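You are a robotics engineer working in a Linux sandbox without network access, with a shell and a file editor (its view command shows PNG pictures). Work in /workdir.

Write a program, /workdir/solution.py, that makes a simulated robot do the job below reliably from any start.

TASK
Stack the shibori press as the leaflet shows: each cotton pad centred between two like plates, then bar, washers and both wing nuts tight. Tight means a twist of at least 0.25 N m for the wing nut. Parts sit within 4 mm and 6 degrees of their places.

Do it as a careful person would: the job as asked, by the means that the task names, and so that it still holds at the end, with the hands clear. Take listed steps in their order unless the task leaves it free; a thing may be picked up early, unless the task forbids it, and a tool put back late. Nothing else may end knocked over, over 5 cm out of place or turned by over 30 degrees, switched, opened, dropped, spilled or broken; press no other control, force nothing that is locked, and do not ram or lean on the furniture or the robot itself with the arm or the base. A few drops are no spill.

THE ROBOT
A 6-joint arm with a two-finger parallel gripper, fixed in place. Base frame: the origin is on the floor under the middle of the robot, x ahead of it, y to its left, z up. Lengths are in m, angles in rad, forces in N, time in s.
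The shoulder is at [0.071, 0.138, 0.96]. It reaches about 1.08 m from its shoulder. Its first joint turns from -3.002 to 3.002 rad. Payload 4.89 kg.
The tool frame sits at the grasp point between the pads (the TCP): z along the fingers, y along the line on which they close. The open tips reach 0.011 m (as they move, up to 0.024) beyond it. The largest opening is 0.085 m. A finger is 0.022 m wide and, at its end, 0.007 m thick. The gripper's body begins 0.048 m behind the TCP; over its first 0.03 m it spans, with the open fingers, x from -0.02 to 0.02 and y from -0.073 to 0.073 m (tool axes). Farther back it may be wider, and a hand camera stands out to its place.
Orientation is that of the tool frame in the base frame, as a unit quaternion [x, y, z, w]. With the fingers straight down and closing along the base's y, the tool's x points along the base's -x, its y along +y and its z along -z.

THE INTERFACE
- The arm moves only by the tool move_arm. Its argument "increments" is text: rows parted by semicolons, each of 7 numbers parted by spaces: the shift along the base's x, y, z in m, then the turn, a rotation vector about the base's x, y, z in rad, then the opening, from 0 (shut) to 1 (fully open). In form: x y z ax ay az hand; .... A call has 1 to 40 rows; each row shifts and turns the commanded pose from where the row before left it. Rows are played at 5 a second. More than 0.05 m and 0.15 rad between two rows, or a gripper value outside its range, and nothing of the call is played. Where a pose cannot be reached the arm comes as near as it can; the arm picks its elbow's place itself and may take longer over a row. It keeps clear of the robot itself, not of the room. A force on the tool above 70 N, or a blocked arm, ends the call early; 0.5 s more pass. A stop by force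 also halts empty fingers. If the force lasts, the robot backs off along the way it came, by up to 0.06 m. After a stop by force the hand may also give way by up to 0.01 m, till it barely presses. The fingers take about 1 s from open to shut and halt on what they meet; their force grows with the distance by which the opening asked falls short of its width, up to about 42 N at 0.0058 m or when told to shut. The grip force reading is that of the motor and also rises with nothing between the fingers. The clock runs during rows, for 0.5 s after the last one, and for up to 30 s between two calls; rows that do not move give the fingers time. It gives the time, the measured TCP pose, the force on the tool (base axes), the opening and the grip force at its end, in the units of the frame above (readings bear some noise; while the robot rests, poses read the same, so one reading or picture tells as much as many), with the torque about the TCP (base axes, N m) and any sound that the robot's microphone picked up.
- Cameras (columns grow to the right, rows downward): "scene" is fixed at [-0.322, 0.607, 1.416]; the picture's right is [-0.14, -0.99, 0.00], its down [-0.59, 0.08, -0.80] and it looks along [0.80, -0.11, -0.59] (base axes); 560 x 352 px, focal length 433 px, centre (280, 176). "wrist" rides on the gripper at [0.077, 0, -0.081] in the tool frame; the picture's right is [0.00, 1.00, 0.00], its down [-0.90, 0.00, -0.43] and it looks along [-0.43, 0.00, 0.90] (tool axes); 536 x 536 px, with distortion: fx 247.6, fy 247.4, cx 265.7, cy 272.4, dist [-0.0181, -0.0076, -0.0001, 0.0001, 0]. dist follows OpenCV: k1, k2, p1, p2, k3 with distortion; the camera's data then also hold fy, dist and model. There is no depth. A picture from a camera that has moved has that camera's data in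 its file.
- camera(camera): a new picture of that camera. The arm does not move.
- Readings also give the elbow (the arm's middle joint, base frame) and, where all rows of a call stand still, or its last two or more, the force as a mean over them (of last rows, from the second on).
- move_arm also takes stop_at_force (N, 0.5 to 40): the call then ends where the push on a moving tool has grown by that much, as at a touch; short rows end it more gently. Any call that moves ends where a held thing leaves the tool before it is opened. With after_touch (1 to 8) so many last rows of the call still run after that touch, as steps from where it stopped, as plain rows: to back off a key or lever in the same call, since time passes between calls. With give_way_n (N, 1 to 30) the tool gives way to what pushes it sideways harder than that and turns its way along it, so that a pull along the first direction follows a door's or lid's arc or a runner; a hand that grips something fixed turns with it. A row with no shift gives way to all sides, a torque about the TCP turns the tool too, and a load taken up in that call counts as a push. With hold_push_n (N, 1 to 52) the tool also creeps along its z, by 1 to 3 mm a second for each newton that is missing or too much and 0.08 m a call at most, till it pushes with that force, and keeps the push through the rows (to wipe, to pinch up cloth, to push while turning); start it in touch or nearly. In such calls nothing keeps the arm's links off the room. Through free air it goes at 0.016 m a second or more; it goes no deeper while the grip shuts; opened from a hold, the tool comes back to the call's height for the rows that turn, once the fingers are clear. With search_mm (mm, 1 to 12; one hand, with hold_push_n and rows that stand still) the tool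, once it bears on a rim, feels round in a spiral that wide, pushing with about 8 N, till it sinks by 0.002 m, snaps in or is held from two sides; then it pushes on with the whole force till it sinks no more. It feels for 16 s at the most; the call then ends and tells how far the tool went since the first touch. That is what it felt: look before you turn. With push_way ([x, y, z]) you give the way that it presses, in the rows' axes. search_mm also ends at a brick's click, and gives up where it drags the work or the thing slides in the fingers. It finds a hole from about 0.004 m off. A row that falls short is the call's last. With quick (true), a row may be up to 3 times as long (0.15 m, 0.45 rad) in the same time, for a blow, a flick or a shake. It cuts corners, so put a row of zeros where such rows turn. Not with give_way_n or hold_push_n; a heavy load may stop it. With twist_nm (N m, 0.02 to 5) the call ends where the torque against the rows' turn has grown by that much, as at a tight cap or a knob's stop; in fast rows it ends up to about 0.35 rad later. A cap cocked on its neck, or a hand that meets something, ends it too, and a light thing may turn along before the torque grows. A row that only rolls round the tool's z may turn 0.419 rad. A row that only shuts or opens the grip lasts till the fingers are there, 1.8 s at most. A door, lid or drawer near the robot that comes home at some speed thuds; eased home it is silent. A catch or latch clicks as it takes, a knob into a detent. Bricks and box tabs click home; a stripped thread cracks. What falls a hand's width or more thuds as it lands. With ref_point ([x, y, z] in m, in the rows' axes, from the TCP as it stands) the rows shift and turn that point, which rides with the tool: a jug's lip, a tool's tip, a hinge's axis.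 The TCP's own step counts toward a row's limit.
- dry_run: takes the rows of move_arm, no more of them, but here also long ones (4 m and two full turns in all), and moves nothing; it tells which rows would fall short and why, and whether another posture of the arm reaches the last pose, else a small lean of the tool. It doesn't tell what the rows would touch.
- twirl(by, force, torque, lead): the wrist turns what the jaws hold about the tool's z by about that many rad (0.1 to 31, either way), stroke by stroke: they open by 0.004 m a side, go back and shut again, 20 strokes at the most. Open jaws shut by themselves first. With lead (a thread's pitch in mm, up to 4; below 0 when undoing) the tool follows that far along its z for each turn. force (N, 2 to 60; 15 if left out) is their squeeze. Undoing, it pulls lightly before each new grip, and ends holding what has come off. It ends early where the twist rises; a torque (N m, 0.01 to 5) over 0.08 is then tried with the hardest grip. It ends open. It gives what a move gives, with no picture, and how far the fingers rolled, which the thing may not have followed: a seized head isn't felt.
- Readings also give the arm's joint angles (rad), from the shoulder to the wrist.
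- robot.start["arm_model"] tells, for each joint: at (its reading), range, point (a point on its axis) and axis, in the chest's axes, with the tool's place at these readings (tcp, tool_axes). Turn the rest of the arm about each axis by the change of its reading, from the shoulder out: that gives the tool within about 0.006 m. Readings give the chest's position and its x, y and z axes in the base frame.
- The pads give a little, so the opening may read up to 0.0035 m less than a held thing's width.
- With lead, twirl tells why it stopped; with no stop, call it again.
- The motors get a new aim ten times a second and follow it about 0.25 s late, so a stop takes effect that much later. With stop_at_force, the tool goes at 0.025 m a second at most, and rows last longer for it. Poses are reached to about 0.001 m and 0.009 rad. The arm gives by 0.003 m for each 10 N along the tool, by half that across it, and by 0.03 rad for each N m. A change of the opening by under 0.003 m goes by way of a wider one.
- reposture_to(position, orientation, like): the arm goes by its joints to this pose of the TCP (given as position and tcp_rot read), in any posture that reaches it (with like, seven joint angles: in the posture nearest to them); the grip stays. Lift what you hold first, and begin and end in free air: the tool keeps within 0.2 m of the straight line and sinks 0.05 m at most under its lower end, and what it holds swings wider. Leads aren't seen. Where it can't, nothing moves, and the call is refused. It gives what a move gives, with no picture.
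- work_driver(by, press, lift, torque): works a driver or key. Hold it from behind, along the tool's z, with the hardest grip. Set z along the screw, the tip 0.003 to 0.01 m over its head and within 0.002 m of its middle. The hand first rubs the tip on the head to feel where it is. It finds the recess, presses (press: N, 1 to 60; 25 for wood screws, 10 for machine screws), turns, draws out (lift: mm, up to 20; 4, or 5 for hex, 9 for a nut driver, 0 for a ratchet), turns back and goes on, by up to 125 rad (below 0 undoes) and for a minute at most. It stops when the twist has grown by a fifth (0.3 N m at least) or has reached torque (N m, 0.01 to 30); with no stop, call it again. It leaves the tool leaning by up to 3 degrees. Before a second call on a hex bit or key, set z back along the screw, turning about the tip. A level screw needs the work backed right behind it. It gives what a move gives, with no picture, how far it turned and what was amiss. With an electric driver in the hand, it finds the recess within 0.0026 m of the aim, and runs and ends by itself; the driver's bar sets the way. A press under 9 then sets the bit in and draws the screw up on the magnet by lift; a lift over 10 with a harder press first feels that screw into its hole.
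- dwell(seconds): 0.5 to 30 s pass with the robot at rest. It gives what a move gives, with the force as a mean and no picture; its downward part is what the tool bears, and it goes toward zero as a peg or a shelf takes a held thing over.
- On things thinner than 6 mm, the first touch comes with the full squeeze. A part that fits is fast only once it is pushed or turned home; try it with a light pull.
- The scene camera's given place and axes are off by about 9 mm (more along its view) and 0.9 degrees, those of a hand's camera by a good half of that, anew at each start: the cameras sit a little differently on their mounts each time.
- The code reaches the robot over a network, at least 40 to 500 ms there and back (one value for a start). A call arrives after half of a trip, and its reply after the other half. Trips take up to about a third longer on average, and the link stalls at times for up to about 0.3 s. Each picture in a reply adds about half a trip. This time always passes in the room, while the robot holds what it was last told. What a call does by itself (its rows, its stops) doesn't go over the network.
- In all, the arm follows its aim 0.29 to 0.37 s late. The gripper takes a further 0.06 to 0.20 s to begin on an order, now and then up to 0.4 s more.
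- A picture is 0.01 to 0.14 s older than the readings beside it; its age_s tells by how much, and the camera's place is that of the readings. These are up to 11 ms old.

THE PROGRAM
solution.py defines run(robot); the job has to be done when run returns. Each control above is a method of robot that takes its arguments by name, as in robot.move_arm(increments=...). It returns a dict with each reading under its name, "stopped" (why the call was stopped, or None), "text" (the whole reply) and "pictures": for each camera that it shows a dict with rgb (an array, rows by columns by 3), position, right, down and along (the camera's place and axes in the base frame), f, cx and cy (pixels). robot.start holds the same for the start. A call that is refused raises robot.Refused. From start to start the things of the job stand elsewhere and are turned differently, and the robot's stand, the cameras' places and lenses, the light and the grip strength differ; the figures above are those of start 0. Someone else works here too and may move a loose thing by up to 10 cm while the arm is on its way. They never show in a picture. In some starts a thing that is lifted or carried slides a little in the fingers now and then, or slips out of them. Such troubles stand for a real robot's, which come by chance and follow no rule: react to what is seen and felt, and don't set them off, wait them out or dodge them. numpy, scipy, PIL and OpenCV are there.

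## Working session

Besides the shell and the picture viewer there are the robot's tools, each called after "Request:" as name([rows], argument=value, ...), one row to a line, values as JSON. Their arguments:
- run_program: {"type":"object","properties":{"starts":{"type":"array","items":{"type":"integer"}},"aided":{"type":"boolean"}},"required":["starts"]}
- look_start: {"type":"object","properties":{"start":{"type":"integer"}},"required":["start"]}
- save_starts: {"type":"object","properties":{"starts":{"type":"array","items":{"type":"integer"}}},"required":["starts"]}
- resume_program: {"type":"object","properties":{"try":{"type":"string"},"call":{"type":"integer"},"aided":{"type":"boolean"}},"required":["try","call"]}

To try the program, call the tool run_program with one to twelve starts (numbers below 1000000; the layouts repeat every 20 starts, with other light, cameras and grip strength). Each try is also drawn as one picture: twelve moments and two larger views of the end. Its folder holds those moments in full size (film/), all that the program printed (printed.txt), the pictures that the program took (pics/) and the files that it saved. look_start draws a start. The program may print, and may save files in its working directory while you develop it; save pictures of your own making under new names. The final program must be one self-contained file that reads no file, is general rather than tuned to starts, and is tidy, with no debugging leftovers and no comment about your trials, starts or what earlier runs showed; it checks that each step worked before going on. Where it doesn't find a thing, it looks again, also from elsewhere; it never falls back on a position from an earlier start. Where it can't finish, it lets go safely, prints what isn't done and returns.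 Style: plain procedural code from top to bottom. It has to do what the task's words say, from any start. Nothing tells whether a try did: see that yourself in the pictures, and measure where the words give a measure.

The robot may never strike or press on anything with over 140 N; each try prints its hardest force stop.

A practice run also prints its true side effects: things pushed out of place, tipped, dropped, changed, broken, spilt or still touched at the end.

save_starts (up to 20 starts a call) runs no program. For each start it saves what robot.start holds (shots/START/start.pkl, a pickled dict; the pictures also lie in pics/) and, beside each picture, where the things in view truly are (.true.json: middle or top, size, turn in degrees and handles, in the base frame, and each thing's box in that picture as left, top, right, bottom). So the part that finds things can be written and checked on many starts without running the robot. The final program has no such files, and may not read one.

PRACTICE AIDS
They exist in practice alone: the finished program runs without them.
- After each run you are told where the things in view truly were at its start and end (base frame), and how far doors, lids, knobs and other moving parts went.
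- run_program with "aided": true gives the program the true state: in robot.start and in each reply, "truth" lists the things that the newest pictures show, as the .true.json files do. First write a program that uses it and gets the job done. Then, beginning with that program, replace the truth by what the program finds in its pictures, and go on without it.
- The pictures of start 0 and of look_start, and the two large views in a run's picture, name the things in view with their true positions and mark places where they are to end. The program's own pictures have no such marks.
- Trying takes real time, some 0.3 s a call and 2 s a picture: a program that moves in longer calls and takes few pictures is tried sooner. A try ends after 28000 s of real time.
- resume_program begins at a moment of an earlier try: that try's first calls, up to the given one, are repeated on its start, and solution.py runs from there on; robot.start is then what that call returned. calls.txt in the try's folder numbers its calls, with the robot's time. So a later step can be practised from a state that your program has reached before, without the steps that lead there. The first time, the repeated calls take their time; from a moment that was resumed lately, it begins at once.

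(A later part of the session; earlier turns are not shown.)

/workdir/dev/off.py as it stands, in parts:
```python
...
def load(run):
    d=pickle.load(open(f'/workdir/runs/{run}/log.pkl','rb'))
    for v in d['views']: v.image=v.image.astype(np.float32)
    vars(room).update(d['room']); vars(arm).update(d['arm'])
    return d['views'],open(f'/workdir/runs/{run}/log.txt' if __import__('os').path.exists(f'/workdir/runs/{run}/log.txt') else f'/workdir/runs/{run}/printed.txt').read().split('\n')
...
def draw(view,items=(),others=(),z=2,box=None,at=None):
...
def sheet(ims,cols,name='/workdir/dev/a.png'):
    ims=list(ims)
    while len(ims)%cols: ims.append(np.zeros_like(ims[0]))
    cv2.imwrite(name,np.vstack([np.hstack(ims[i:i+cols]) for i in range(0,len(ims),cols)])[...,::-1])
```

```bash
cd /workdir && sed -n 900,1311p dev/main.py
```

```text
            wrist += 2 * np.linalg.norm(rotvec(R @ arm.R.T))
        for spare in (0.014, 0.008):
            room_left = clearance(m.width + spare, p + 0.005 * UP, R, surroundings())
            cost = wrist + 1000 * max(0.003 - room_left, 0) + 300 * (abs(aside) + tips - spare)
            options.append((cost + 100 * (not reachable(p, R)), p, R, m.width + spare))
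    return min(options, key=lambda option: option[0])[1:]


def sight(item, shift):
    """Goes just over the item and measures it there, or from higher up if it does not show well; None if it is gone."""
    others = [room.press] + room.stack + room.loose
    heights = {room.level, room.level + REST_HEIGHT, min(resting_heights(), key=lambda z: abs(z - item.p[2]))}
    for attempt in range(3):
        p, R, arm.gap = grip_pose(item, shift)
        above = p - max(0.03, KINDS[item.kind].height + 0.015) * R[:, 2]
        if attempt and apart(above, arm.p) < 0.006 and np.linalg.norm(rotvec(R @ arm.R.T)) < 0.15:
            break
        travel(above, R)
        views = [look()]
        seen = measure(item, views, heights, others)
        if not confirmed(seen, views, others):
            arm.gap, yaw = FULL_GAP, bearing(item.p)
            views = [view_from(item.p, 0.29, yaw + swing, ahead=ahead) for swing, ahead in ((-0.8, 0.0), (0.8, 0.1))]
            seen = measure(item, views, heights, others)
            return seen if confirmed(seen, views, others) else None
        item = seen
    return item


def lift(item):
    """Raises what has just been gripped, feeling its way until it is free of the press; False if it is stuck."""
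    clear = overhead(arm.p, arm.R)[0][2] if apart(item.p, room.press.p) < 0.13 else arm.p[2] + 0.02
    return move((np.r_[arm.p[:2], clear], arm.R), step=0.005, rest=0, stop_at_force=10)


def pick(item, shift):
    """Checks the item, grips it squarely and lifts it; False if it is not there or not held."""
    m, item = KINDS[item.kind], sight(item, shift)
    if not item:
        return False
    p, R, arm.gap = grip_pose(item, shift)
    ready = p - (m.height - m.tips + 0.004) * R[:, 2]
    if apart(ready, arm.p) > 0.02 or np.linalg.norm(rotvec(R @ arm.R.T)) > 0.2:
        travel(ready, R)
    else:
        move((ready, R), step=0.005, stop_at_force=8)
    settle(ready, R, tolerance=0.0008)
    move((p, R), step=0.003, stop_at_force=6)
    if np.linalg.norm(arm.p - p) > 0.003:
        return False
    settle(p, R, tolerance=0.001)
    fingers(0)
    if not gripping(item.kind):
        return False
    # The fingers bring the part to their middle and square it up.
    inside = arm.R.T @ (item.p - arm.p) * [1, 0, 1]
    twist = yaw_of(DOWN @ arm.R.T @ item.R)
    if item.kind == 'washer':
        twist = 0.0
    else:
        twist += min((wrap(-yaw - twist, np.pi) for yaw in m.yaws), key=abs)
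    arm.held = thing(item.kind, inside, DOWN @ turn(twist * UP))
    return lift(item) and gripping(item.kind)


# ---------------------------------------------------------------- parts that lie badly

def flattest(kind, held_R):
    """The hand's lean, of those it can take near the bench, that brings a held part nearest to lying flat."""
    leans = product(np.linspace(-0.95, 0.6, 12), [0]) if kind == 'nut' else product(*[np.linspace(-0.45, 0.45, 7)] * 2)
    return max((hand(0, lean) @ turn([side, 0, 0]) for lean, side in leans), key=lambda R: (R @ held_R)[2, 2])


def pinch_pose(item, wanted):
    """A grip on a part that lies any way up, about wanted along it: across a long part, or on a nut's wing tips."""
    m, points, nut = KINDS[item.kind], points_of(item), item.kind == 'nut'
    along = np.cross(item.R[:, 2], UP) if item.kind == 'washer' else item.R[:, 0]
    shifts = (0,) if m.small else (0, -0.025, 0.025) if item.kind == 'pad' else (0, -0.015, 0.015, -0.06, 0.06)
    options = []
    for half, lean, shift in product((0, np.pi), (-0.95, -0.6, 0, 0.3, 0.6) if nut else (0,), shifts):
        yaw = np.arctan2(along[1], along[0]) + nut * np.pi / 2 + half
        R, spot = hand(yaw, lean), item.p + item.R @ [shift, 0, 0.014 if nut else m.height / 2]
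        section = points[np.abs((points - spot) @ heading(yaw)) < FINGER + 0.003]
        lowest = max(section[:, 2].min(), floor_under(item)) + 0.001
        tilt = tilt_of(flattest(item.kind, R.T @ item.R) @ R.T @ item.R) if nut else 0
        for depth in np.arange(lowest, max(section[:, 2].max() - 0.006, lowest + 0.001), 0.004):
            across = (section[section[:, 2] >= depth - 0.001] - spot) @ R[:, 1]
            gap = min(np.ptp(across) + 0.016, FULL_GAP)
            # A leaning finger reaches the part with its lower corner.
            corner = np.r_[spot[:2], depth] + (across.min() + across.max()) / 2 * R[:, 1]
            p = corner - tip_reach(np.ptp(across)) * R[:, 2] - FINGER * np.sign(lean) * R[:, 0]
            room_left = clearance(gap, p + 0.005 * UP, R, surroundings() + [item])
            wrist = abs(wrist_turn(p, R))
            cost = 1000 * max(0.003 - room_left, 0) + 20 * abs(shift - wanted) + 0.3 * wrist + 3 * tilt
            cost += (300 if nut else 40) * (depth - lowest)
            options.append((cost + 100 * (wrist > 2.6 - 0.3 * abs(lean) or not reachable(p, R)), p, R, gap))
            if room_left > 0.003:
                break
    return min(options, key=lambda option: option[0])[1:]


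def pinch(item, wanted):
    """Takes hold of a part that lies badly and lifts it; False if that failed."""
    p, R, arm.gap = pinch_pose(item, wanted)
    if not travel(p - 0.05 * R[:, 2], R):
        return False
    move((p - 0.008 * R[:, 2], R), step=0.005, stop_at_force=6)
    settle(p - 0.008 * R[:, 2], R, tolerance=0.0008)
    move((p, R), step=0.003, stop_at_force=6)
    fingers(0)
    arm.held = thing(item.kind, arm.R.T @ (item.p - arm.p), arm.R.T @ item.R)
    return arm.reading['finger_gap'] > 0.001 and lift(item) and arm.reading['finger_gap'] > 0.001


def set_aside():
    """Lays the held part down, as flat as the hand can bring it, where a plate has been taken away."""
    attitude = flattest(arm.held.kind, arm.held.R)
    others = cKDTree(np.vstack([points_of(other) for other in [room.press] + room.loose])[:, :2])
    options = []
    for rests, swing in product([item for item in room.fixtures if item.kind == 'rests'], np.arange(8) * np.pi / 4):
        R = turn(swing * UP) @ rests.R @ attitude
        points = points_of(arm.held) @ R.T
        p = rests.p - np.r_[points.mean(0)[:2], points[:, 2].min()]
        free = min(others.query((p + points)[:, :2])[0].min(), 0.04)
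        free += min(clearance(FULL_GAP, p, R, [room.press, room.fixtures[-1]] + room.stack + room.loose), 0.03)
        wrist = abs(wrist_turn(p, R))
        cost = 0.2 * wrist - 100 * free + apart(p, arm.p) - R[:, 2] @ heading(room.yaw + np.pi / 2)
        options.append((cost + 100 * (wrist > 2.3 or not reachable(p + 0.2 * UP, R)), p, R))
    _, p, R = min(options, key=lambda option: option[0])
    travel(p + 0.03 * UP, R)
    if arm.reading['finger_gap'] > 0.001:
        lower(p[2] - 0.03, 0.002, 4)
    fingers(arm.reading['finger_gap'] + 0.025)


# ---------------------------------------------------------------- stacking

def place_of(index):
    """Where that part of the order belongs."""
    kind, along = ORDER[index]
    height = SLAB_HEIGHT + sum(KINDS[below].height for below, x in ORDER[:index] if x in (0, along))
    return thing(kind, room.press.p + room.press.R @ [along, 0, height], room.press.R)


def tool_for(goal, height):
    """The tool's pose that holds the part over its goal, with its underside at that height."""
    R = goal.R @ arm.held.R.T
    if goal.kind == 'nut':
        R = turn((np.pi / 2 - wrist_turn(goal.p, R)) * UP) @ R
    elif abs(wrist_turn(goal.p, R)) > np.pi / 2:
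        R = turn(np.pi * UP) @ R
    return np.array([goal.p[0], goal.p[1], height]) - R @ arm.held.p, R


def measure_held(view):
    """Finds the held part in the view, as it may have slid or tipped in the fingers."""
    expected, view.held = view.held, None
    view.held = item = candidates(expected, view, 0.02, [])[0]
    if item.support < KINDS[item.kind].enough:
        return False
    arm.held = thing(item.kind, arm.R.T @ (item.p - arm.p), arm.R.T @ item.R)
    return True


def enter_rods(goal, feel):
    """Brings the held part's holes down over the tips of the rods; False if it sits on them."""
    tips = room.level + ROD_HEIGHT
    p, R = tool_for(goal, tips + 0.003)
    move((p, R), step=0.004, stop_at_force=5)
    settle(p, R, 0.0 if KINDS[goal.kind].small else ROD)
    lower(p[2] - 0.009, 0.001, 4)
    if held_part().p[2] > tips - 0.003 and feel and gripping(goal.kind):
        play([], rest=5, hold_push_n=6, search_mm=3)
    return held_part().p[2] < tips - 0.003


def place(index):
    """Carries the held part to the press and sets it down in its place; False if that failed."""
    kind = ORDER[index][0]
    tips = room.level + ROD_HEIGHT
    for attempt in range(4):
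        goal = place_of(index)
        travel(*tool_for(goal, tips + 0.02))
        if not gripping(kind):
            return False
        view = look()
        if not measure_held(view):
            continue
        if not press_unmoved(view, room.stack):
            find_press([view], room.stack)
            continue
        if kind == 'pad':
            p, R = tool_for(goal, goal.p[2] + 0.004)
            move((np.r_[p[:2], arm.p[2]], R))
            move((p, R), step=0.005, stop_at_force=6)
            settle(p, R, 0.03, 0.0007)
        elif not enter_rods(goal, feel=attempt > 0 or KINDS[kind].small):
            continue
        seat = tips - THREAD_START if kind == 'nut' else goal.p[2]
        for _ in range(3):
            if gripping(kind) and held_part().p[2] > seat + 0.002:
                lower(arm.p[2] - (held_part().p[2] - seat) - 0.003, 0.003, 5)
        if not gripping(kind) or held_part().p[2] < seat + 0.004:
            return gripping(kind)
    return False


def inspect(goal):
    """Looks from several sides for a part at or near its goal on the press; returns it as it lies, or None."""
    below = [item for item in room.stack if item is not goal]
    arm.gap = FULL_GAP
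    for swing in (0.0, 1.0, -0.6):
        wrist = wrap(yaw_of(room.press.R) - bearing(goal.p), np.pi)
        R = hand(bearing(goal.p) + wrist - swing * np.sign(wrist))
        travel(np.r_[goal.p[:2], room.level + CARRY_HEIGHT] - 0.02 * R[:, 0], R)
        view = look()
        if swing == 0 and not press_unmoved(view, below + [goal]):
            find_press([view], below + [goal])
            continue
        others = [room.press] + below
        for item in candidates(goal, view, 0.03, others):
            if item.p[2] > goal.p[2] - 0.005 and confirmed(item, [view], others):
                return item
    return None


# ---------------------------------------------------------------- the wing nuts

def twist():
    """The twist that the nut still returns when the hand has come to rest."""
    play([], rest=10)
    return arm.reading['moment'][2]


def yielding():
    """A shift that takes off some of the sideways force on the hand."""
    return 0.35 * COMPLIANCE * np.array(arm.reading['contact_force']) * [1, 1, 0]


def roll(angle, shift, **options):
    count = int(np.ceil(abs(angle) / 0.3))
    return play([np.r_[shift, 0, 0, angle] / count] * count, **options)


def regrip():
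    """Lets go of the nut, goes back by half a turn and takes hold of it again."""
    shift = yielding()
    fingers(KINDS['nut'].width + 0.012)
    roll(np.pi, shift, rest=1)
    fingers(0)


def advance(nut, angle, **options):
    """Turns the gripped nut on by up to that angle; False if it is not in the fingers or the turn was cut short."""
    if wrist_turn(arm.p, arm.R) < -1.2:
        regrip()
    if arm.reading['finger_gap'] < HUB - 0.004:
        return False
    before = wrist_turn(arm.p, arm.R)
    angle = min(angle, before + np.pi / 2)
    whole = roll(-angle, yielding() - angle * LEAD * UP, **options)
    turned = before - wrist_turn(arm.p, arm.R)
    nut.p, nut.R = nut.p - turned * LEAD * UP, turn(-turned * UP) @ nut.R
    return whole


def run_down(nut, seat):
    """Turns the gripped nut briskly until it is at its seat or begins to bear."""
    for _ in range(30):
        free = (nut.p[2] - seat) / LEAD
        if free < 0.3 or not advance(nut, free, twist_nm=SNUG):
            return


def tighten(nut, limit):
    """Turns the gripped nut gently, by a turn at most; True once it returns that twist."""
    for _ in range(80):
        if arm.reading['moment'][2] > limit and twist() > limit:
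            return True
        if not advance(nut, 0.08):
            break
    return False


def grip_nut(index):
    """Checks a nut that sits on its rod and takes hold of its hub, with the wings along the pads."""
    nut = room.stack[index]
    seen = inspect(nut)
    if not seen or not arrived(seen, place_of(index)):
        return False
    nut.p, nut.R = np.r_[place_of(index).p[:2], nut.p[2]], turn(yaw_of(seen.R) * UP)
    middle = bearing(nut.p) + 0.5
    R = hand(middle + wrap(yaw_of(nut.R) - middle, np.pi))
    p = nut.p + (0.0035 + tip_reach(HUB)) * UP
    arm.gap = KINDS['nut'].width + 0.012
    if not travel(p + 0.022 * UP, R):
        return False
    move((p, R), step=0.003, stop_at_force=6)
    settle(p, R, tolerance=0.0006)
    fingers(0)
    return abs(arm.reading['finger_gap'] - HUB) < 0.004


def tighten_both():
    """Tightens the nuts in turn and in stages, so that the bar stays level, until each is tight after the other."""
    tight = 0
    for visit in range(16):
        index = len(ORDER) - 2 + visit % 2
        nut, limit = room.stack[index], STAGES[min(visit // 2, len(STAGES) - 1)]
        held = grip_nut(index)
        if held:
            run_down(nut, place_of(index).p[2])
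        tight = tight + 1 if held and tighten(nut, limit) and limit == STAGES[-1] else 0
        let_go()
        if tight == 3:
            return
    raise RuntimeError('the wing nuts could not be tightened')


# ---------------------------------------------------------------- the job

def fetch(item, index):
    """Picks the item up and puts it on the press; returns where it should be now, or None if it did not get there."""
    # Low on the rods, a pad is held off its middle so that the camera stays clear of them.
    if not pick(item, 0.02 if index == 1 else 0.0):
        return None
    if not place(index):
        if gripping(item.kind):
            set_aside()
        return None
    goal = place_of(index)
    if item.kind == 'nut':
        nut = thing('nut', np.r_[goal.p[:2], room.level + ROD_HEIGHT - THREAD_START], held_part().R)
        run_down(nut, goal.p[2])
        return nut
    return goal


def arrived(item, goal):
    """Whether the item is where it belongs. A nut only has to be on its rod."""
    if item.kind == 'nut':
        return apart(item.p, goal.p) < 0.003 and item.p[2] < room.level + ROD_HEIGHT - 0.008
    return in_place(item, goal)


def pad_on_top():
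    return len(room.stack) > 0 and room.stack[-1].kind == 'pad'


def pad_shifted():
    """Whether the uppermost pad, which no rods hold, has been knocked out of its place."""
    pad = inspect(room.stack[-1])
    return not pad or not in_place(pad, place_of(len(room.stack) - 1))


def stack_next():
    """Gets the next part into its place, finding it anew whenever it has moved or slipped."""
    index = len(room.stack)
    kind, tried = ORDER[index][0], []
    for attempt in range(12):
        if missing(kind):
            find_again(kind, attempt)
        item = next((item for item in room.loose if item.kind == kind), None)
        if not item or missing(kind) and attempt < 4:
            continue
        room.loose = [other for other in room.loose if other is not item]
        if not arrived(item, place_of(index)):
            failures = sum(apart(item.p, spot) < 0.005 for spot in tried)
            tried.append(item.p)
            awkward = tilt_of(item.R) > STEEP or failures > 1 and not KINDS[kind].small
            if awkward or pad_on_top() and apart(item.p, room.press.p) < 0.1:
                if pinch(item, (0, 0.06, -0.06)[failures % 3]) if awkward else pick(item, 0.0):
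                    set_aside()
                let_go()
                continue
            if attempt and pad_on_top() and pad_shifted():
                room.loose.append(item)
                room.stack.pop()
                return
            goal = fetch(item, index)
            let_go()
            item = inspect(goal) if goal else None
        if item and arrived(item, place_of(index)):
            room.stack.append(item)
            return
    raise RuntimeError('the %s could not be put in its place' % KINDS[kind].name)


def run(robot):
    vars(arm).update(robot=robot, gap=FULL_GAP, held=None)
    vars(room).update(mount=np.zeros(6), grey=None, press=None, level=None, stack=[], loose=[], fixtures=[])
    note(robot.start)
    measure_arm(robot.start)
    arm.eye = arm.R.T @ (np.array(robot.start['pictures']['wrist']['position']) - arm.p)
    try:
        find_bench()
        views = calibrate()
        find_press(views, [])
        take_stock(views)
        for _ in range(len(ORDER) + 8):
            if still_to_do():
                stack_next()
        if still_to_do():
            raise RuntimeError('a pad keeps shifting')
        tighten_both()
        print('The press is stacked and both wing nuts are tight.')
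    except (RuntimeError, robot.Refused) as trouble:
        left = [KINDS[kind].name for kind in still_to_do()]
        print('Not done: %s. Still to do: %s.' % (trouble, ', '.join(left + ['tightening the wing nuts'])))
    if room.level is not None:
        let_go()
        move((arm.p + 0.08 * UP, arm.R))
```

Request:
resume_program(try="014_start28", call=293)

```text
start 28: the program ran to its end; ended at 1786 s after 371 calls; force stops 0; side effects: none; picture: runs/018_start28/film.png
truly, at the start (base frame, m): press base middle [0.557, 0.42, 0.824], turned 132.0 degrees; red diamond plate middle [0.394, 0.585, 0.762], turned -45.0 degrees; pleated cotton pad middle [0.732, 0.091, 0.756], turned -135.0 degrees; red diamond plate middle [0.631, 0.2, 0.762], turned -45.0 degrees; yellow round plate middle [0.468, 0.659, 0.762], turned -45.0 degrees; pleated cotton pad middle [0.815, 0.174, 0.756], turned -135.0 degrees; yellow round plate middle [0.78, 0.348, 0.762], turned -45.0 degrees; green square plate middle [0.32, 0.511, 0.762], turned -45.0 degrees; pleated cotton pad middle [0.898, 0.258, 0.756], turned -135.0 degrees; green square plate middle [0.705, 0.274, 0.762], turned -45.0 degrees; clamp bar middle [0.483, 0.362, 0.756], turned -45.0 degrees; steel washer middle [0.214, 0.61, 0.759], turned 135.0 degrees; steel washer middle [0.263, 0.659, 0.759], turned 135.0 degrees; wing nut middle [0.316, 0.712, 0.759], turned 135.0 degrees; wing nut middle [0.341, 0.764, 0.759], turned -12.0 degrees; press board middle [0.555, 0.435, 0.751], turned -45.0 degrees
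truly, at the end (base frame, m): press base middle [0.557, 0.42, 0.824], turned 132.0 degrees; red diamond plate middle [0.557, 0.42, 0.775], turned -48.0 degrees; pleated cotton pad middle [0.559, 0.419, 0.815], turned 132.0 degrees; red diamond plate middle [0.558, 0.421, 0.797], turned -48.0 degrees; yellow round plate middle [0.558, 0.419, 0.826], turned 132.0 degrees; pleated cotton pad middle [0.557, 0.421, 0.786], turned 132.0 degrees; yellow round plate middle [0.558, 0.42, 0.805], turned -48.0 degrees; green square plate middle [0.558, 0.42, 0.856], turned 132.0 degrees; pleated cotton pad middle [0.559, 0.421, 0.845], turned 132.0 degrees; green square plate middle [0.558, 0.42, 0.834], turned -48.0 degrees; clamp bar middle [0.558, 0.42, 0.867], turned -48.0 degrees; steel washer middle [0.604, 0.369, 0.876], turned 16.0 degrees; steel washer middle [0.511, 0.472, 0.876], turned 37.0 degrees; wing nut middle [0.462, 0.56, 0.757], turned 148.0 degrees; wing nut middle [0.397, 0.585, 0.757], turned 89.0 degrees; press board middle [0.555, 0.435, 0.751], turned -45.0 degrees
the wing nut could not be put in its place
end 1785.8 [' 714.1 PLACE FAILED 12 p', '1116.9 PLACE FAILED 12 p', '1263.3 PLACE FAILED 12 p']
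```

```bash
cd /workdir && ls runs | tail -3 && grep -v '   pic\|settle' runs/018_start28/log.txt | cut -c1-230 | head -150
```

```text
016_start28
017_start28
018_start28
 696.6    conf nut(316.9 713.5 748.1 y-45.3 t0.0 s0.63) True
 707.0 pick nut(317.3 712.5 748.6 y-45.4 t0.0 s0.00) p[316.7 713.2 801.2] F[-0.8 -0.8 -0.3] M[0.01, 0.01, -0.02] gap38.5  [-0.5  0.  32.5] rot[  0.   0. -90.]
 714.1 DROPPED 12 f0.70 [454.6 545.9 953.7]
 714.1 PLACE FAILED 12 p[454.6 545.9 953.7] F[ 0.7 -0.2  0.3] M[0.01, 0.02, 0.01] gap0.0  z-goal 44.1
 737.9   lump nut 60 [821.6 473.9 782.9]
 765.5   lump nut 381 [820.4 473.6 782.6]
 765.5    conf nut(814.1 467.0 762.5 y-102.0 t71.6 s0.34) False
 765.5    conf nut(828.2 469.5 775.4 y-42.2 t56.4 s0.33) False
 765.5    conf nut(900.6 529.9 879.3 y108.1 t12.1 s0.29) False
 765.5    conf nut(807.8 475.9 796.0 y-166.3 t118.7 s0.34) False
 765.5   EXAMINE nut [821.6 473.9 782.9] 7 None []
 797.0   lump nut 16 [719.5 448.6 889.4]
 797.0    conf nut(709.9 451.6 895.0 y21.0 t113.6 s0.32) False
 797.0    conf nut(725.5 442.7 890.1 y105.8 t76.1 s0.35) False
 797.0    conf nut(710.8 446.3 882.8 y55.7 t48.5 s0.34) False
 797.0    conf nut(707.9 451.6 896.4 y28.2 t116.0 s0.31) False
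 797.0   EXAMINE nut [557.7 420.5 748.1] 11 None []
 797.0 AGAIN nut 1 nut(341.9 763.9 748.3 y-13.9 t0.0 s0.00)
 828.1   lump nut 80 [819.3 473.6 785.3]
 851.4   lump nut 252 [821.3 472.7 783.2]
 851.4    conf nut(819.1 477.7 777.2 y-51.2 t32.8 s0.33) False
 851.4    conf nut(818.1 469.3 770.1 y-43.1 t0.0 s0.26) False
 851.4    conf nut(813.3 477.5 780.8 y-37.3 t23.3 s0.31) False
 851.4    conf nut(830.4 460.2 770.1 y-28.7 t0.0 s0.25) False
 851.4   EXAMINE nut [819.3 473.6 785.3] 21 None []
 882.3   lump nut 0 None
 882.3    conf nut(710.5 451.1 885.3 y-51.5 t15.2 s0.39) False
 882.3    conf nut(631.9 351.2 773.3 y42.2 t9.9 s0.31) False
 882.3    conf nut(589.4 353.7 770.1 y-36.2 t0.0 s0.24) False
 882.3    conf nut(494.2 383.0 880.3 y-43.3 t8.7 s0.23) False
 882.3   EXAMINE nut [557.7 420.5 748.1] 25 None []
 882.3 AGAIN nut 2 nut(341.9 763.9 748.3 y-13.9 t0.0 s0.00)
 914.6   lump nut 97 [821.6 472.8 783.1]
 941.7   lump nut 357 [820.9 473.1 782.9]
 941.7    conf nut(810.0 482.0 770.1 y-57.4 t0.0 s0.30) False
 941.7    conf nut(818.4 478.9 776.2 y-51.5 t39.3 s0.32) False
 941.7    conf nut(822.4 477.9 786.3 y-66.9 t91.2 s0.28) False
 941.7    conf nut(831.1 467.4 757.1 y-23.3 t0.0 s0.25) False
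 941.7   EXAMINE nut [821.6 472.8 783.1] 35 None []
 975.8   lump nut 0 None
 975.8    conf nut(489.6 364.3 889.3 y-45.6 t6.4 s0.34) False
 975.8    conf nut(500.8 354.0 884.2 y119.6 t6.6 s0.34) False
 975.8    conf nut(626.5 377.5 770.1 y125.7 t0.0 s0.34) False
 975.8    conf nut(507.6 507.9 738.6 y49.9 t8.6 s0.34) False
 975.8   EXAMINE nut [557.7 420.5 748.1] 39 None []
 975.8 AGAIN nut 3 nut(341.9 763.9 748.3 y-13.9 t0.0 s0.00)
1011.0   lump nut 53 [820.5 473.4 783.8]
1040.2   lump nut 371 [820.2 473.8 782.5]
1040.2    conf nut(768.4 536.4 757.1 y117.4 t0.0 s0.37) False
1040.2    conf nut(813.4 464.5 770.2 y84.1 t73.5 s0.34) False
1040.2    conf nut(827.8 469.7 775.9 y137.3 t55.5 s0.35) False
1040.2    conf nut(821.1 316.1 743.1 y43.0 t0.0 s0.28) False
1040.2   EXAMINE nut [820.5 473.4 783.8] 49 None []
1075.2   lump nut 18 [720.7 449.1 889.4]
1075.2    conf nut(712.5 454.5 895.6 y5.4 t115.5 s0.38) False
1075.2    conf nut(715.1 443.4 885.8 y71.7 t47.2 s0.31) False
1075.2    conf nut(719.9 435.6 886.6 y76.7 t60.6 s0.30) False
1075.2    conf nut(621.6 390.1 770.1 y116.5 t0.0 s0.41) False
1075.2   EXAMINE nut [557.7 420.5 748.1] 53 None []
1075.2 AGAIN nut 4 nut(341.9 763.9 748.3 y-13.9 t0.0 s0.00)
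1101.9    conf nut(341.1 764.7 748.1 y-12.2 t0.0 s0.66) True
1110.0 pick nut(341.9 763.9 748.3 y-13.9 t0.0 s0.00) p[340.4 764.7 801.5] F[ 0.5 -0.3  0. ] M[-0.01, 0.05, 0.04] gap38.1  [ 0.9 -0.  33.3] rot[  0.   0. -90.]
1116.9 DROPPED 12 f0.68 [456.2 566.6 951.2]
1116.9 PLACE FAILED 12 p[456.2 566.6 951.2] F[-1.5 -0.1 -0.3] M[0.01, 0.02, 0.02] gap0.0  z-goal 40.8
1143.3   lump nut 74 [821.1 473.5 783.5]
1167.6   lump nut 314 [457.2 537.1 756.3]
1167.6    conf nut(464.3 574.8 748.1 y29.8 t0.0 s0.68) True
1167.6   EXAMINE nut [464.1 575.  748.6] 64 nut(464.3 574.8 748.1 y29.8 t0.0 s0.68) ['nut(463.9 574.6 748.9 y29.9 t1.9 s0.69)']
1195.3   lump nut 305 [820.5 473.3 783.6]
1195.3    conf nut(816.8 483.3 770.6 y-50.8 t36.5 s0.37) False
1195.3    conf nut(818.1 468.9 770.1 y-45.6 t0.0 s0.25) False
1195.3    conf nut(812.6 464.2 773.4 y-18.6 t71.4 s0.37) False
1195.3    conf nut(828.6 463.6 757.1 y133.4 t0.0 s0.28) False
1195.3   EXAMINE nut [821.1 473.5 783.5] 68 None []
1226.6   lump nut 1 [476.4 537.2 754.1]
1226.6    conf nut(483.4 389.3 881.3 y-52.0 t5.5 s0.42) False
1226.6    conf nut(716.1 455.0 877.1 y-64.2 t0.0 s0.35) False
1226.6    conf nut(631.5 351.2 775.9 y49.9 t7.5 s0.29) False
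1226.6    conf nut(483.7 485.0 748.1 y85.7 t0.0 s0.18) False
1226.6   EXAMINE nut [557.7 420.5 748.1] 72 None []
1226.6 AGAIN nut 5 nut(464.3 574.8 748.1 y29.8 t0.0 s0.68)
1247.1    conf nut(464.3 574.2 748.1 y32.1 t0.0 s0.60) True
1256.5 pick nut(464.3 574.8 748.1 y29.8 t0.0 s0.68) p[464.2 574.3 800.9] F[ 0.4 -0.3  0.3] M[0.02, -0.02, -0.02] gap38.3  [ 0.  -0.  33.2] rot[ 0.  0. 90.]
1263.3 DROPPED 12 f0.35 [478.4 538.9 951.9]
1263.3 PLACE FAILED 12 p[478.4 538.9 951.9] F[ 0.1 -0.7 -0.7] M[-0.01, 0.02, 0.01] gap0.0  z-goal 41.6
1286.3   lump nut 94 [820.9 472.8 784.1]
1309.8   lump nut 365 [820.9 473.4 782.4]
1309.8    conf nut(809.0 466.2 768.3 y-178.0 t74.5 s0.28) False
1309.8    conf nut(831.4 460.2 770.1 y-34.9 t0.0 s0.27) False
1309.8    conf nut(822.2 476.8 757.1 y107.4 t0.0 s0.26) False
1309.8    conf nut(824.8 458.9 796.4 y-107.8 t120.2 s0.31) False
1309.8   EXAMINE nut [820.9 472.8 784.1] 83 None []
1335.3   lump nut 232 [483.7 529.5 817.5]
1335.3    conf nut(506.2 357.4 882.2 y120.3 t2.4 s0.33) False
1335.3    conf nut(507.7 531.6 757.1 y-16.7 t0.0 s0.32) False
1335.3    conf nut(507.7 531.6 757.1 y-16.7 t0.0 s0.31) False
1335.3    conf nut(474.5 534.7 814.0 y-29.0 t87.3 s0.33) False
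1335.3   EXAMINE nut [557.7 420.5 748.1] 87 None []
1335.3 AGAIN nut 6
1367.2   lump nut 54 [499.5 531.9 759.3]
1391.3   lump nut 197 [495.8 533.7 757.7]
1391.3    conf nut(491.8 538.1 755.5 y32.1 t92.0 s0.50) True
1391.3   EXAMINE nut [499.5 531.9 759.3] 97 nut(491.8 538.1 755.5 y32.1 t92.0 s0.50) []
1415.2   lump nut 21 [720.7 449.6 888.8]
1415.2    conf nut(712.2 453.8 896.3 y1.5 t114.7 s0.38) False
1415.2    conf nut(507.1 534.5 748.1 y-11.6 t0.0 s0.33) False
1415.2    conf nut(485.0 519.8 748.1 y88.5 t0.0 s0.31) False
1415.2    conf nut(713.1 447.3 883.7 y70.0 t51.2 s0.28) False
1415.2   EXAMINE nut [557.7 420.5 748.1] 101 None []
1415.2 AGAIN nut 7 nut(491.8 538.1 755.5 y32.1 t92.0 s0.50)
1415.2   pinch_pose nut(491.8 538.1 755.5 y32.1 t92.0 s0.50) [493.  536.4 771.1] [ 47.  -66.4 -58.2] gap 54.8
1450.8 PINCH True p[492.2 536.9 791.1] F[ 1.1  0.1 -0.4] M[0.03, -0.01, 0.01] gap38.1 
1466.7    lower True p[387.6 585.4 771.2] F[ 0.6 -0.3  1.6] M[0.01, 0.0, 0.0] gap38.1 stopped in row 19: the force on the tool changed by as much 
1468.7 set_aside None p[387.4 584.5 771.3] F[-0.9 -0.4 -0.5] M[-0.01, 0.0, -0.04] gap63.6 
1497.0   lump nut 73 [821.1 473.  784.2]
1522.1   lump nut 295 [821.3 472.5 783.4]
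1522.1    conf nut(823.5 471.5 780.4 y-53.5 t20.4 s0.36) False
1522.1    conf nut(921.7 553.3 877.1 y143.1 t0.0 s0.33) False
1522.1    conf nut(816.7 468.2 775.2 y-32.6 t25.4 s0.30) False
1522.1    conf nut(817.7 468.5 770.1 y-44.1 t0.0 s0.25) False
1522.1   EXAMINE nut [821.1 473.  784.2] 111 None []
1548.3   lump nut 2 [581.4 557.3 905.6]
1548.3    conf nut(707.1 449.9 888.3 y-47.1 t12.2 s0.34) False
1548.3    conf nut(632.4 352.1 775.8 y50.2 t7.3 s0.27) False
1548.3    conf nut(496.0 504.5 770.1 y58.1 t0.0 s0.19) False
1548.3    conf nut(493.1 384.0 880.5 y-42.1 t9.8 s0.24) False
1548.3   EXAMINE nut [557.7 420.5 748.1] 115 None []
1548.3 AGAIN nut 8
1575.8   lump nut 102 [821.6 473.2 782.8]
1599.3   lump nut 338 [820.9 473.3 782.7]
1599.3    conf nut(831.2 459.9 770.1 y-35.0 t0.0 s0.28) False
1599.3    conf nut(816.7 485.5 772.0 y115.8 t53.8 s0.31) False
1599.3    conf nut(829.9 461.8 770.1 y-33.8 t0.0 s0.30) False
1599.3    conf nut(825.7 461.0 789.7 y-82.7 t104.2 s0.24) False
1599.3   EXAMINE nut [821.6 473.2 782.8] 125 None []
1625.6   lump nut 0 None
1625.6    conf nut(494.2 505.2 781.3 y49.6 t12.9 s0.37) False
1625.6    conf nut(495.3 373.7 884.7 y-39.5 t18.3 s0.37) False
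1625.6    conf nut(503.2 356.4 883.1 y118.1 t10.4 s0.38) False
1625.6    conf nut(496.1 494.2 741.7 y41.2 t10.3 s0.52) False
1625.6   EXAMINE nut [557.7 420.5 748.1] 129 None []
1625.6 AGAIN nut 9
1656.1   lump nut 57 [821.3 473.1 783.4]
1678.9   lump nut 380 [820.7 473.6 782.9]
1678.9    conf nut(739.0 381.9 743.1 y36.3 t0.0 s0.29) False
1678.9    conf nut(828.0 472.2 789.8 y-0.6 t105.0 s0.33) False
1678.9    conf nut(809.8 482.4 770.1 y-57.1 t0.0 s0.31) False
1678.9    conf nut(837.5 466.7 757.1 y-50.6 t0.0 s0.30) False
1678.9   EXAMINE nut [821.3 473.1 783.4] 139 None []
1706.8   lump nut 13 [720.8 449.7 888.4]
```

```bash
cd /workdir && cat dev/off.py dev/ed.py dev/resume.py && grep -v '   pic\|settle' runs/018_start28/log.txt | cut -c1-200 | tail -12; ls runs/018_start28 runs/018_start28/film
```

```text
import sys,pickle,re,numpy as np,cv2
sys.path.insert(0,'/workdir/dev')
import main as M
from main import *
np.set_printoptions(suppress=True,linewidth=220,precision=1)
def load(run):
    d=pickle.load(open(f'/workdir/runs/{run}/log.pkl','rb'))
    for v in d['views']: v.image=v.image.astype(np.float32)
    vars(room).update(d['room']); vars(arm).update(d['arm'])
    return d['views'],open(f'/workdir/runs/{run}/log.txt' if __import__('os').path.exists(f'/workdir/runs/{run}/log.txt') else f'/workdir/runs/{run}/printed.txt').read().split('\n')
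def T(it):
    if it is None: return 'None'
    return '%s(%.1f %.1f %.1f y%.1f t%.1f s%.2f)' % (it.kind, *(it.p * 1e3), np.degrees(yaw_of(it.R)), np.degrees(tilt_of(it.R)), it.support)
def draw(view,items=(),others=(),z=2,box=None,at=None):
    im=cv2.resize(np.clip(view.image,0,255).astype(np.uint8),None,fx=z,fy=z,interpolation=cv2.INTER_CUBIC)
    allu=[]
    for it in items:
        P,Tn=visible_edges(view,it,others)
        if len(P)==0: continue
        G,o,w=edge_offsets(view,P,Tn,2)
        for u,oo,ww in zip(pixels(view,P),o,w):
            u=(u+0.5)*z-0.5; allu.append(u)
            cv2.circle(im,(int(u[0]*16),int(u[1]*16)),14,(0,255,255) if ww>0.3 and abs(oo)<0.7 else (255,0,255),-1,cv2.LINE_AA,4)
    if at is not None: allu=[(pixels(view,np.array(at))+0.5)*z]
    if box and allu:
        c=(np.min(allu,0)+np.max(allu,0))/2
        im=cv2.getRectSubPix(im,box,tuple(float(x) for x in np.round(c)+0.5))
    elif box: im=np.zeros((box[1],box[0],3),np.uint8)
    return im[::-1,::-1]
def sheet(ims,cols,name='/workdir/dev/a.png'):
    ims=list(ims)
    while len(ims)%cols: ims.append(np.zeros_like(ims[0]))
    cv2.imwrite(name,np.vstack([np.hstack(ims[i:i+cols]) for i in range(0,len(ims),cols)])[...,::-1])
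s=open('/workdir/dev/main.py').read()
def rep(a,b,n=1):
    global s
    assert s.count(a)>=1,a
    assert n==0 or s.count(a)==n,(a,s.count(a))
    s=s.replace(a,b)
def between(a,b,new):
    global s
    i=s.index(a); j=s.index(b,i); s=s[:i]+new+s[j:]
def save():
    open('/workdir/dev/main.py','w').write(s)
    for k,l in enumerate(s.split('\n')):
        if len(l)>120: print('long',k+1,l[:60])
"""usage: resume.py RUN BODYFILE [extra files] -> solution.py that restores the state saved by RUN and runs body()"""
import sys,pickle,base64,re
run,body=sys.argv[1:3]
d=pickle.load(open(f'/workdir/runs/{run}/log.pkl','rb'))
stock=[l for l in open(f'/workdir/runs/{run}/log.txt') if 'STOCK' in l][0]
items=[(k,float(a)/1e3,float(b)/1e3,float(c)/1e3,float(y)) for k,a,b,c,y in re.findall(r'(\w+)\((\S+) (\S+) (\S+) y(\S+)',stock)]
blob=base64.b64encode(pickle.dumps(dict(room=d['room'],arm=d['arm'],stock=items))).decode()
src=open('/workdir/dev/main.py').read()
src+='''

import pickle as _p0, base64 as _b0
_STATE=_p0.loads(_b0.b64decode(%r))
def _rewind(n):
    stock=[thing(k,[a,b,c],turn(np.radians(y)*UP)) for k,a,b,c,y in _STATE['stock']]
    room.fixtures=[thing('rests',[*i.p[:2],room.level],i.R) for i in stock if i.kind in PLATES]+[thing('leaflet',room.centre,turn(room.yaw*UP))]
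    room.stack=room.stack[:n]
    stock.sort(key=lambda i: apart(i.p,room.press.p))
    for k,_ in ORDER[:n]: stock.pop([i.kind for i in stock].index(k))
    room.loose=stock
'''%blob+open(body).read()+'''
def run(robot):
    vars(room).update(_STATE['room']); vars(arm).update(_STATE['arm']); arm.robot=robot; arm.held=None
    note(robot.start); arm.gap=arm.reading['finger_gap']
    try: body()
    except RuntimeError as e: print(e); _log('ERROR',e)
'''
for f in sys.argv[3:]: src+=open(f).read()
src+=open('/workdir/dev/tail.py').read()
open('/workdir/solution.py','w').write(src)
1757.3    conf nut(811.3 490.2 757.1 y-32.3 t0.0 s0.29) False
1757.3    conf nut(734.1 560.4 877.1 y-25.5 t0.0 s0.31) False
1757.3    conf nut(828.8 460.2 770.1 y-27.4 t0.0 s0.28) False
1757.3   EXAMINE nut [818.2 472.8 786.9] 153 None []
1785.8   lump nut 1 [578.2 558.4 907.1]
1785.8    conf nut(704.6 450.9 890.5 y-45.5 t11.1 s0.36) False
1785.8    conf nut(481.3 384.2 877.1 y-49.8 t0.0 s0.29) False
1785.8    conf nut(638.0 361.8 757.1 y43.2 t0.0 s0.33) False
1785.8    conf nut(632.1 350.3 770.1 y50.2 t0.0 s0.21) False
1785.8   EXAMINE nut [557.7 420.5 748.1] 157 None []
1785.8 AGAIN nut 11
1785.8 ERROR the wing nut could not be put in its place
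runs/018_start28:
calls.txt
film
film.png
log.pkl
log.txt
pics
printed.txt
solution.py

runs/018_start28/film:
00_0s.png
01_58s.png
02_128s.png
03_196s.png
04_278s.png
05_396s.png
06_555s.png
07_765s.png
08_1121s.png
09_1325s.png
10_1560s.png
11_1786s.png
```

View /workdir/runs/018_start28/film.png

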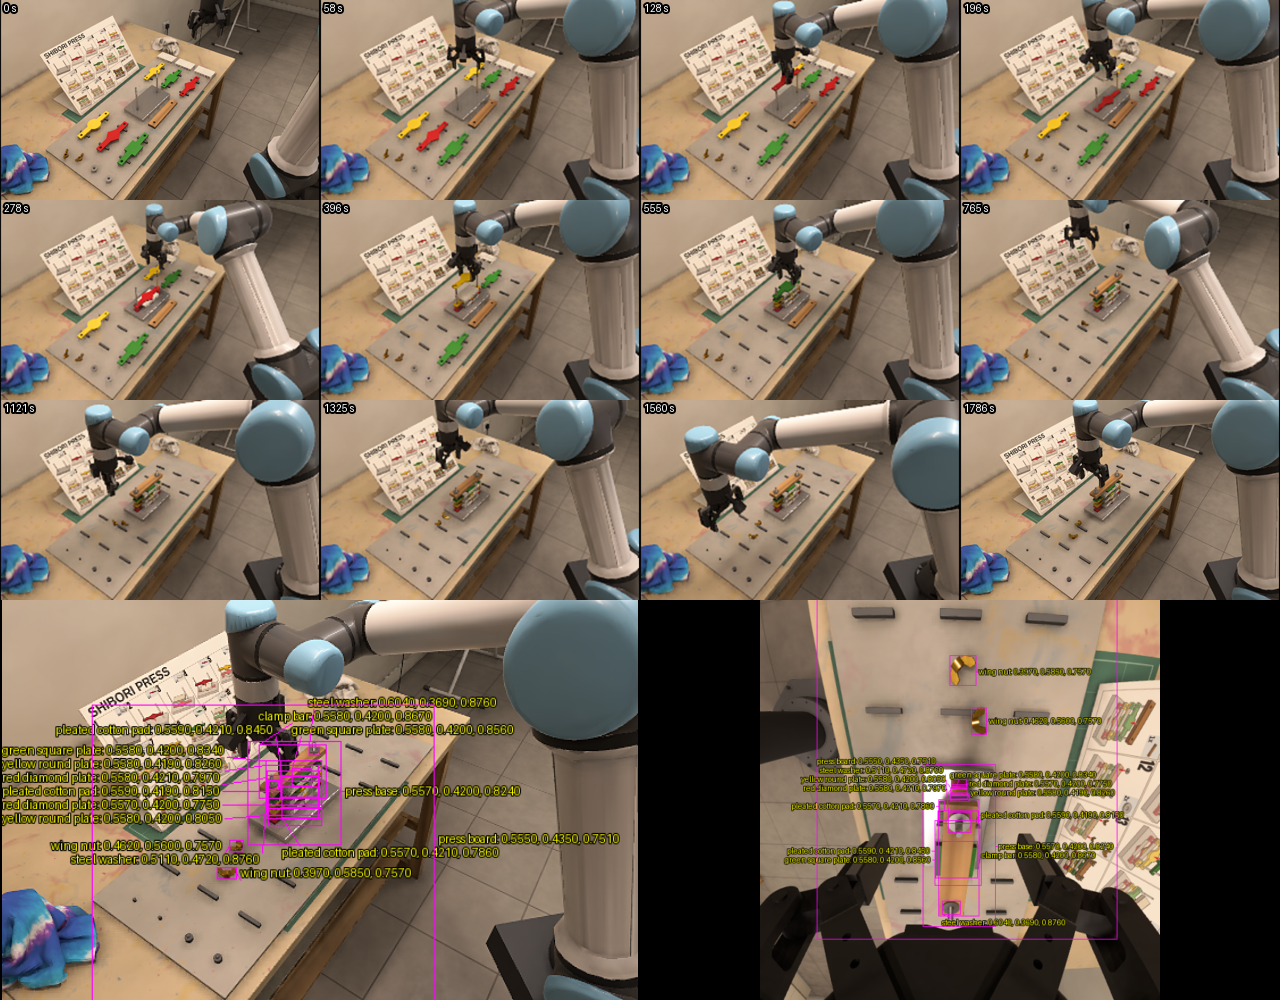

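```bash
cd /workdir/dev && cat > t13.py <<'E'
from off import *
V,L=load('018_start28')
print(len(V))
sheet([draw(v,z=1) for v in V[1:7]],3)
ims=[draw(V[k],z=4,box=(320,320),at=[0.462,0.56,0.757]) for k in (64,65,66,67,97,98,99,100)]
ims+=[draw(V[k],z=4,box=(320,320),at=[0.397,0.585,0.757]) for k in (105,106,109,110)]
sheet(ims,4,'/workdir/dev/b.png')
E
python3 t13.py
```

```text
161
```

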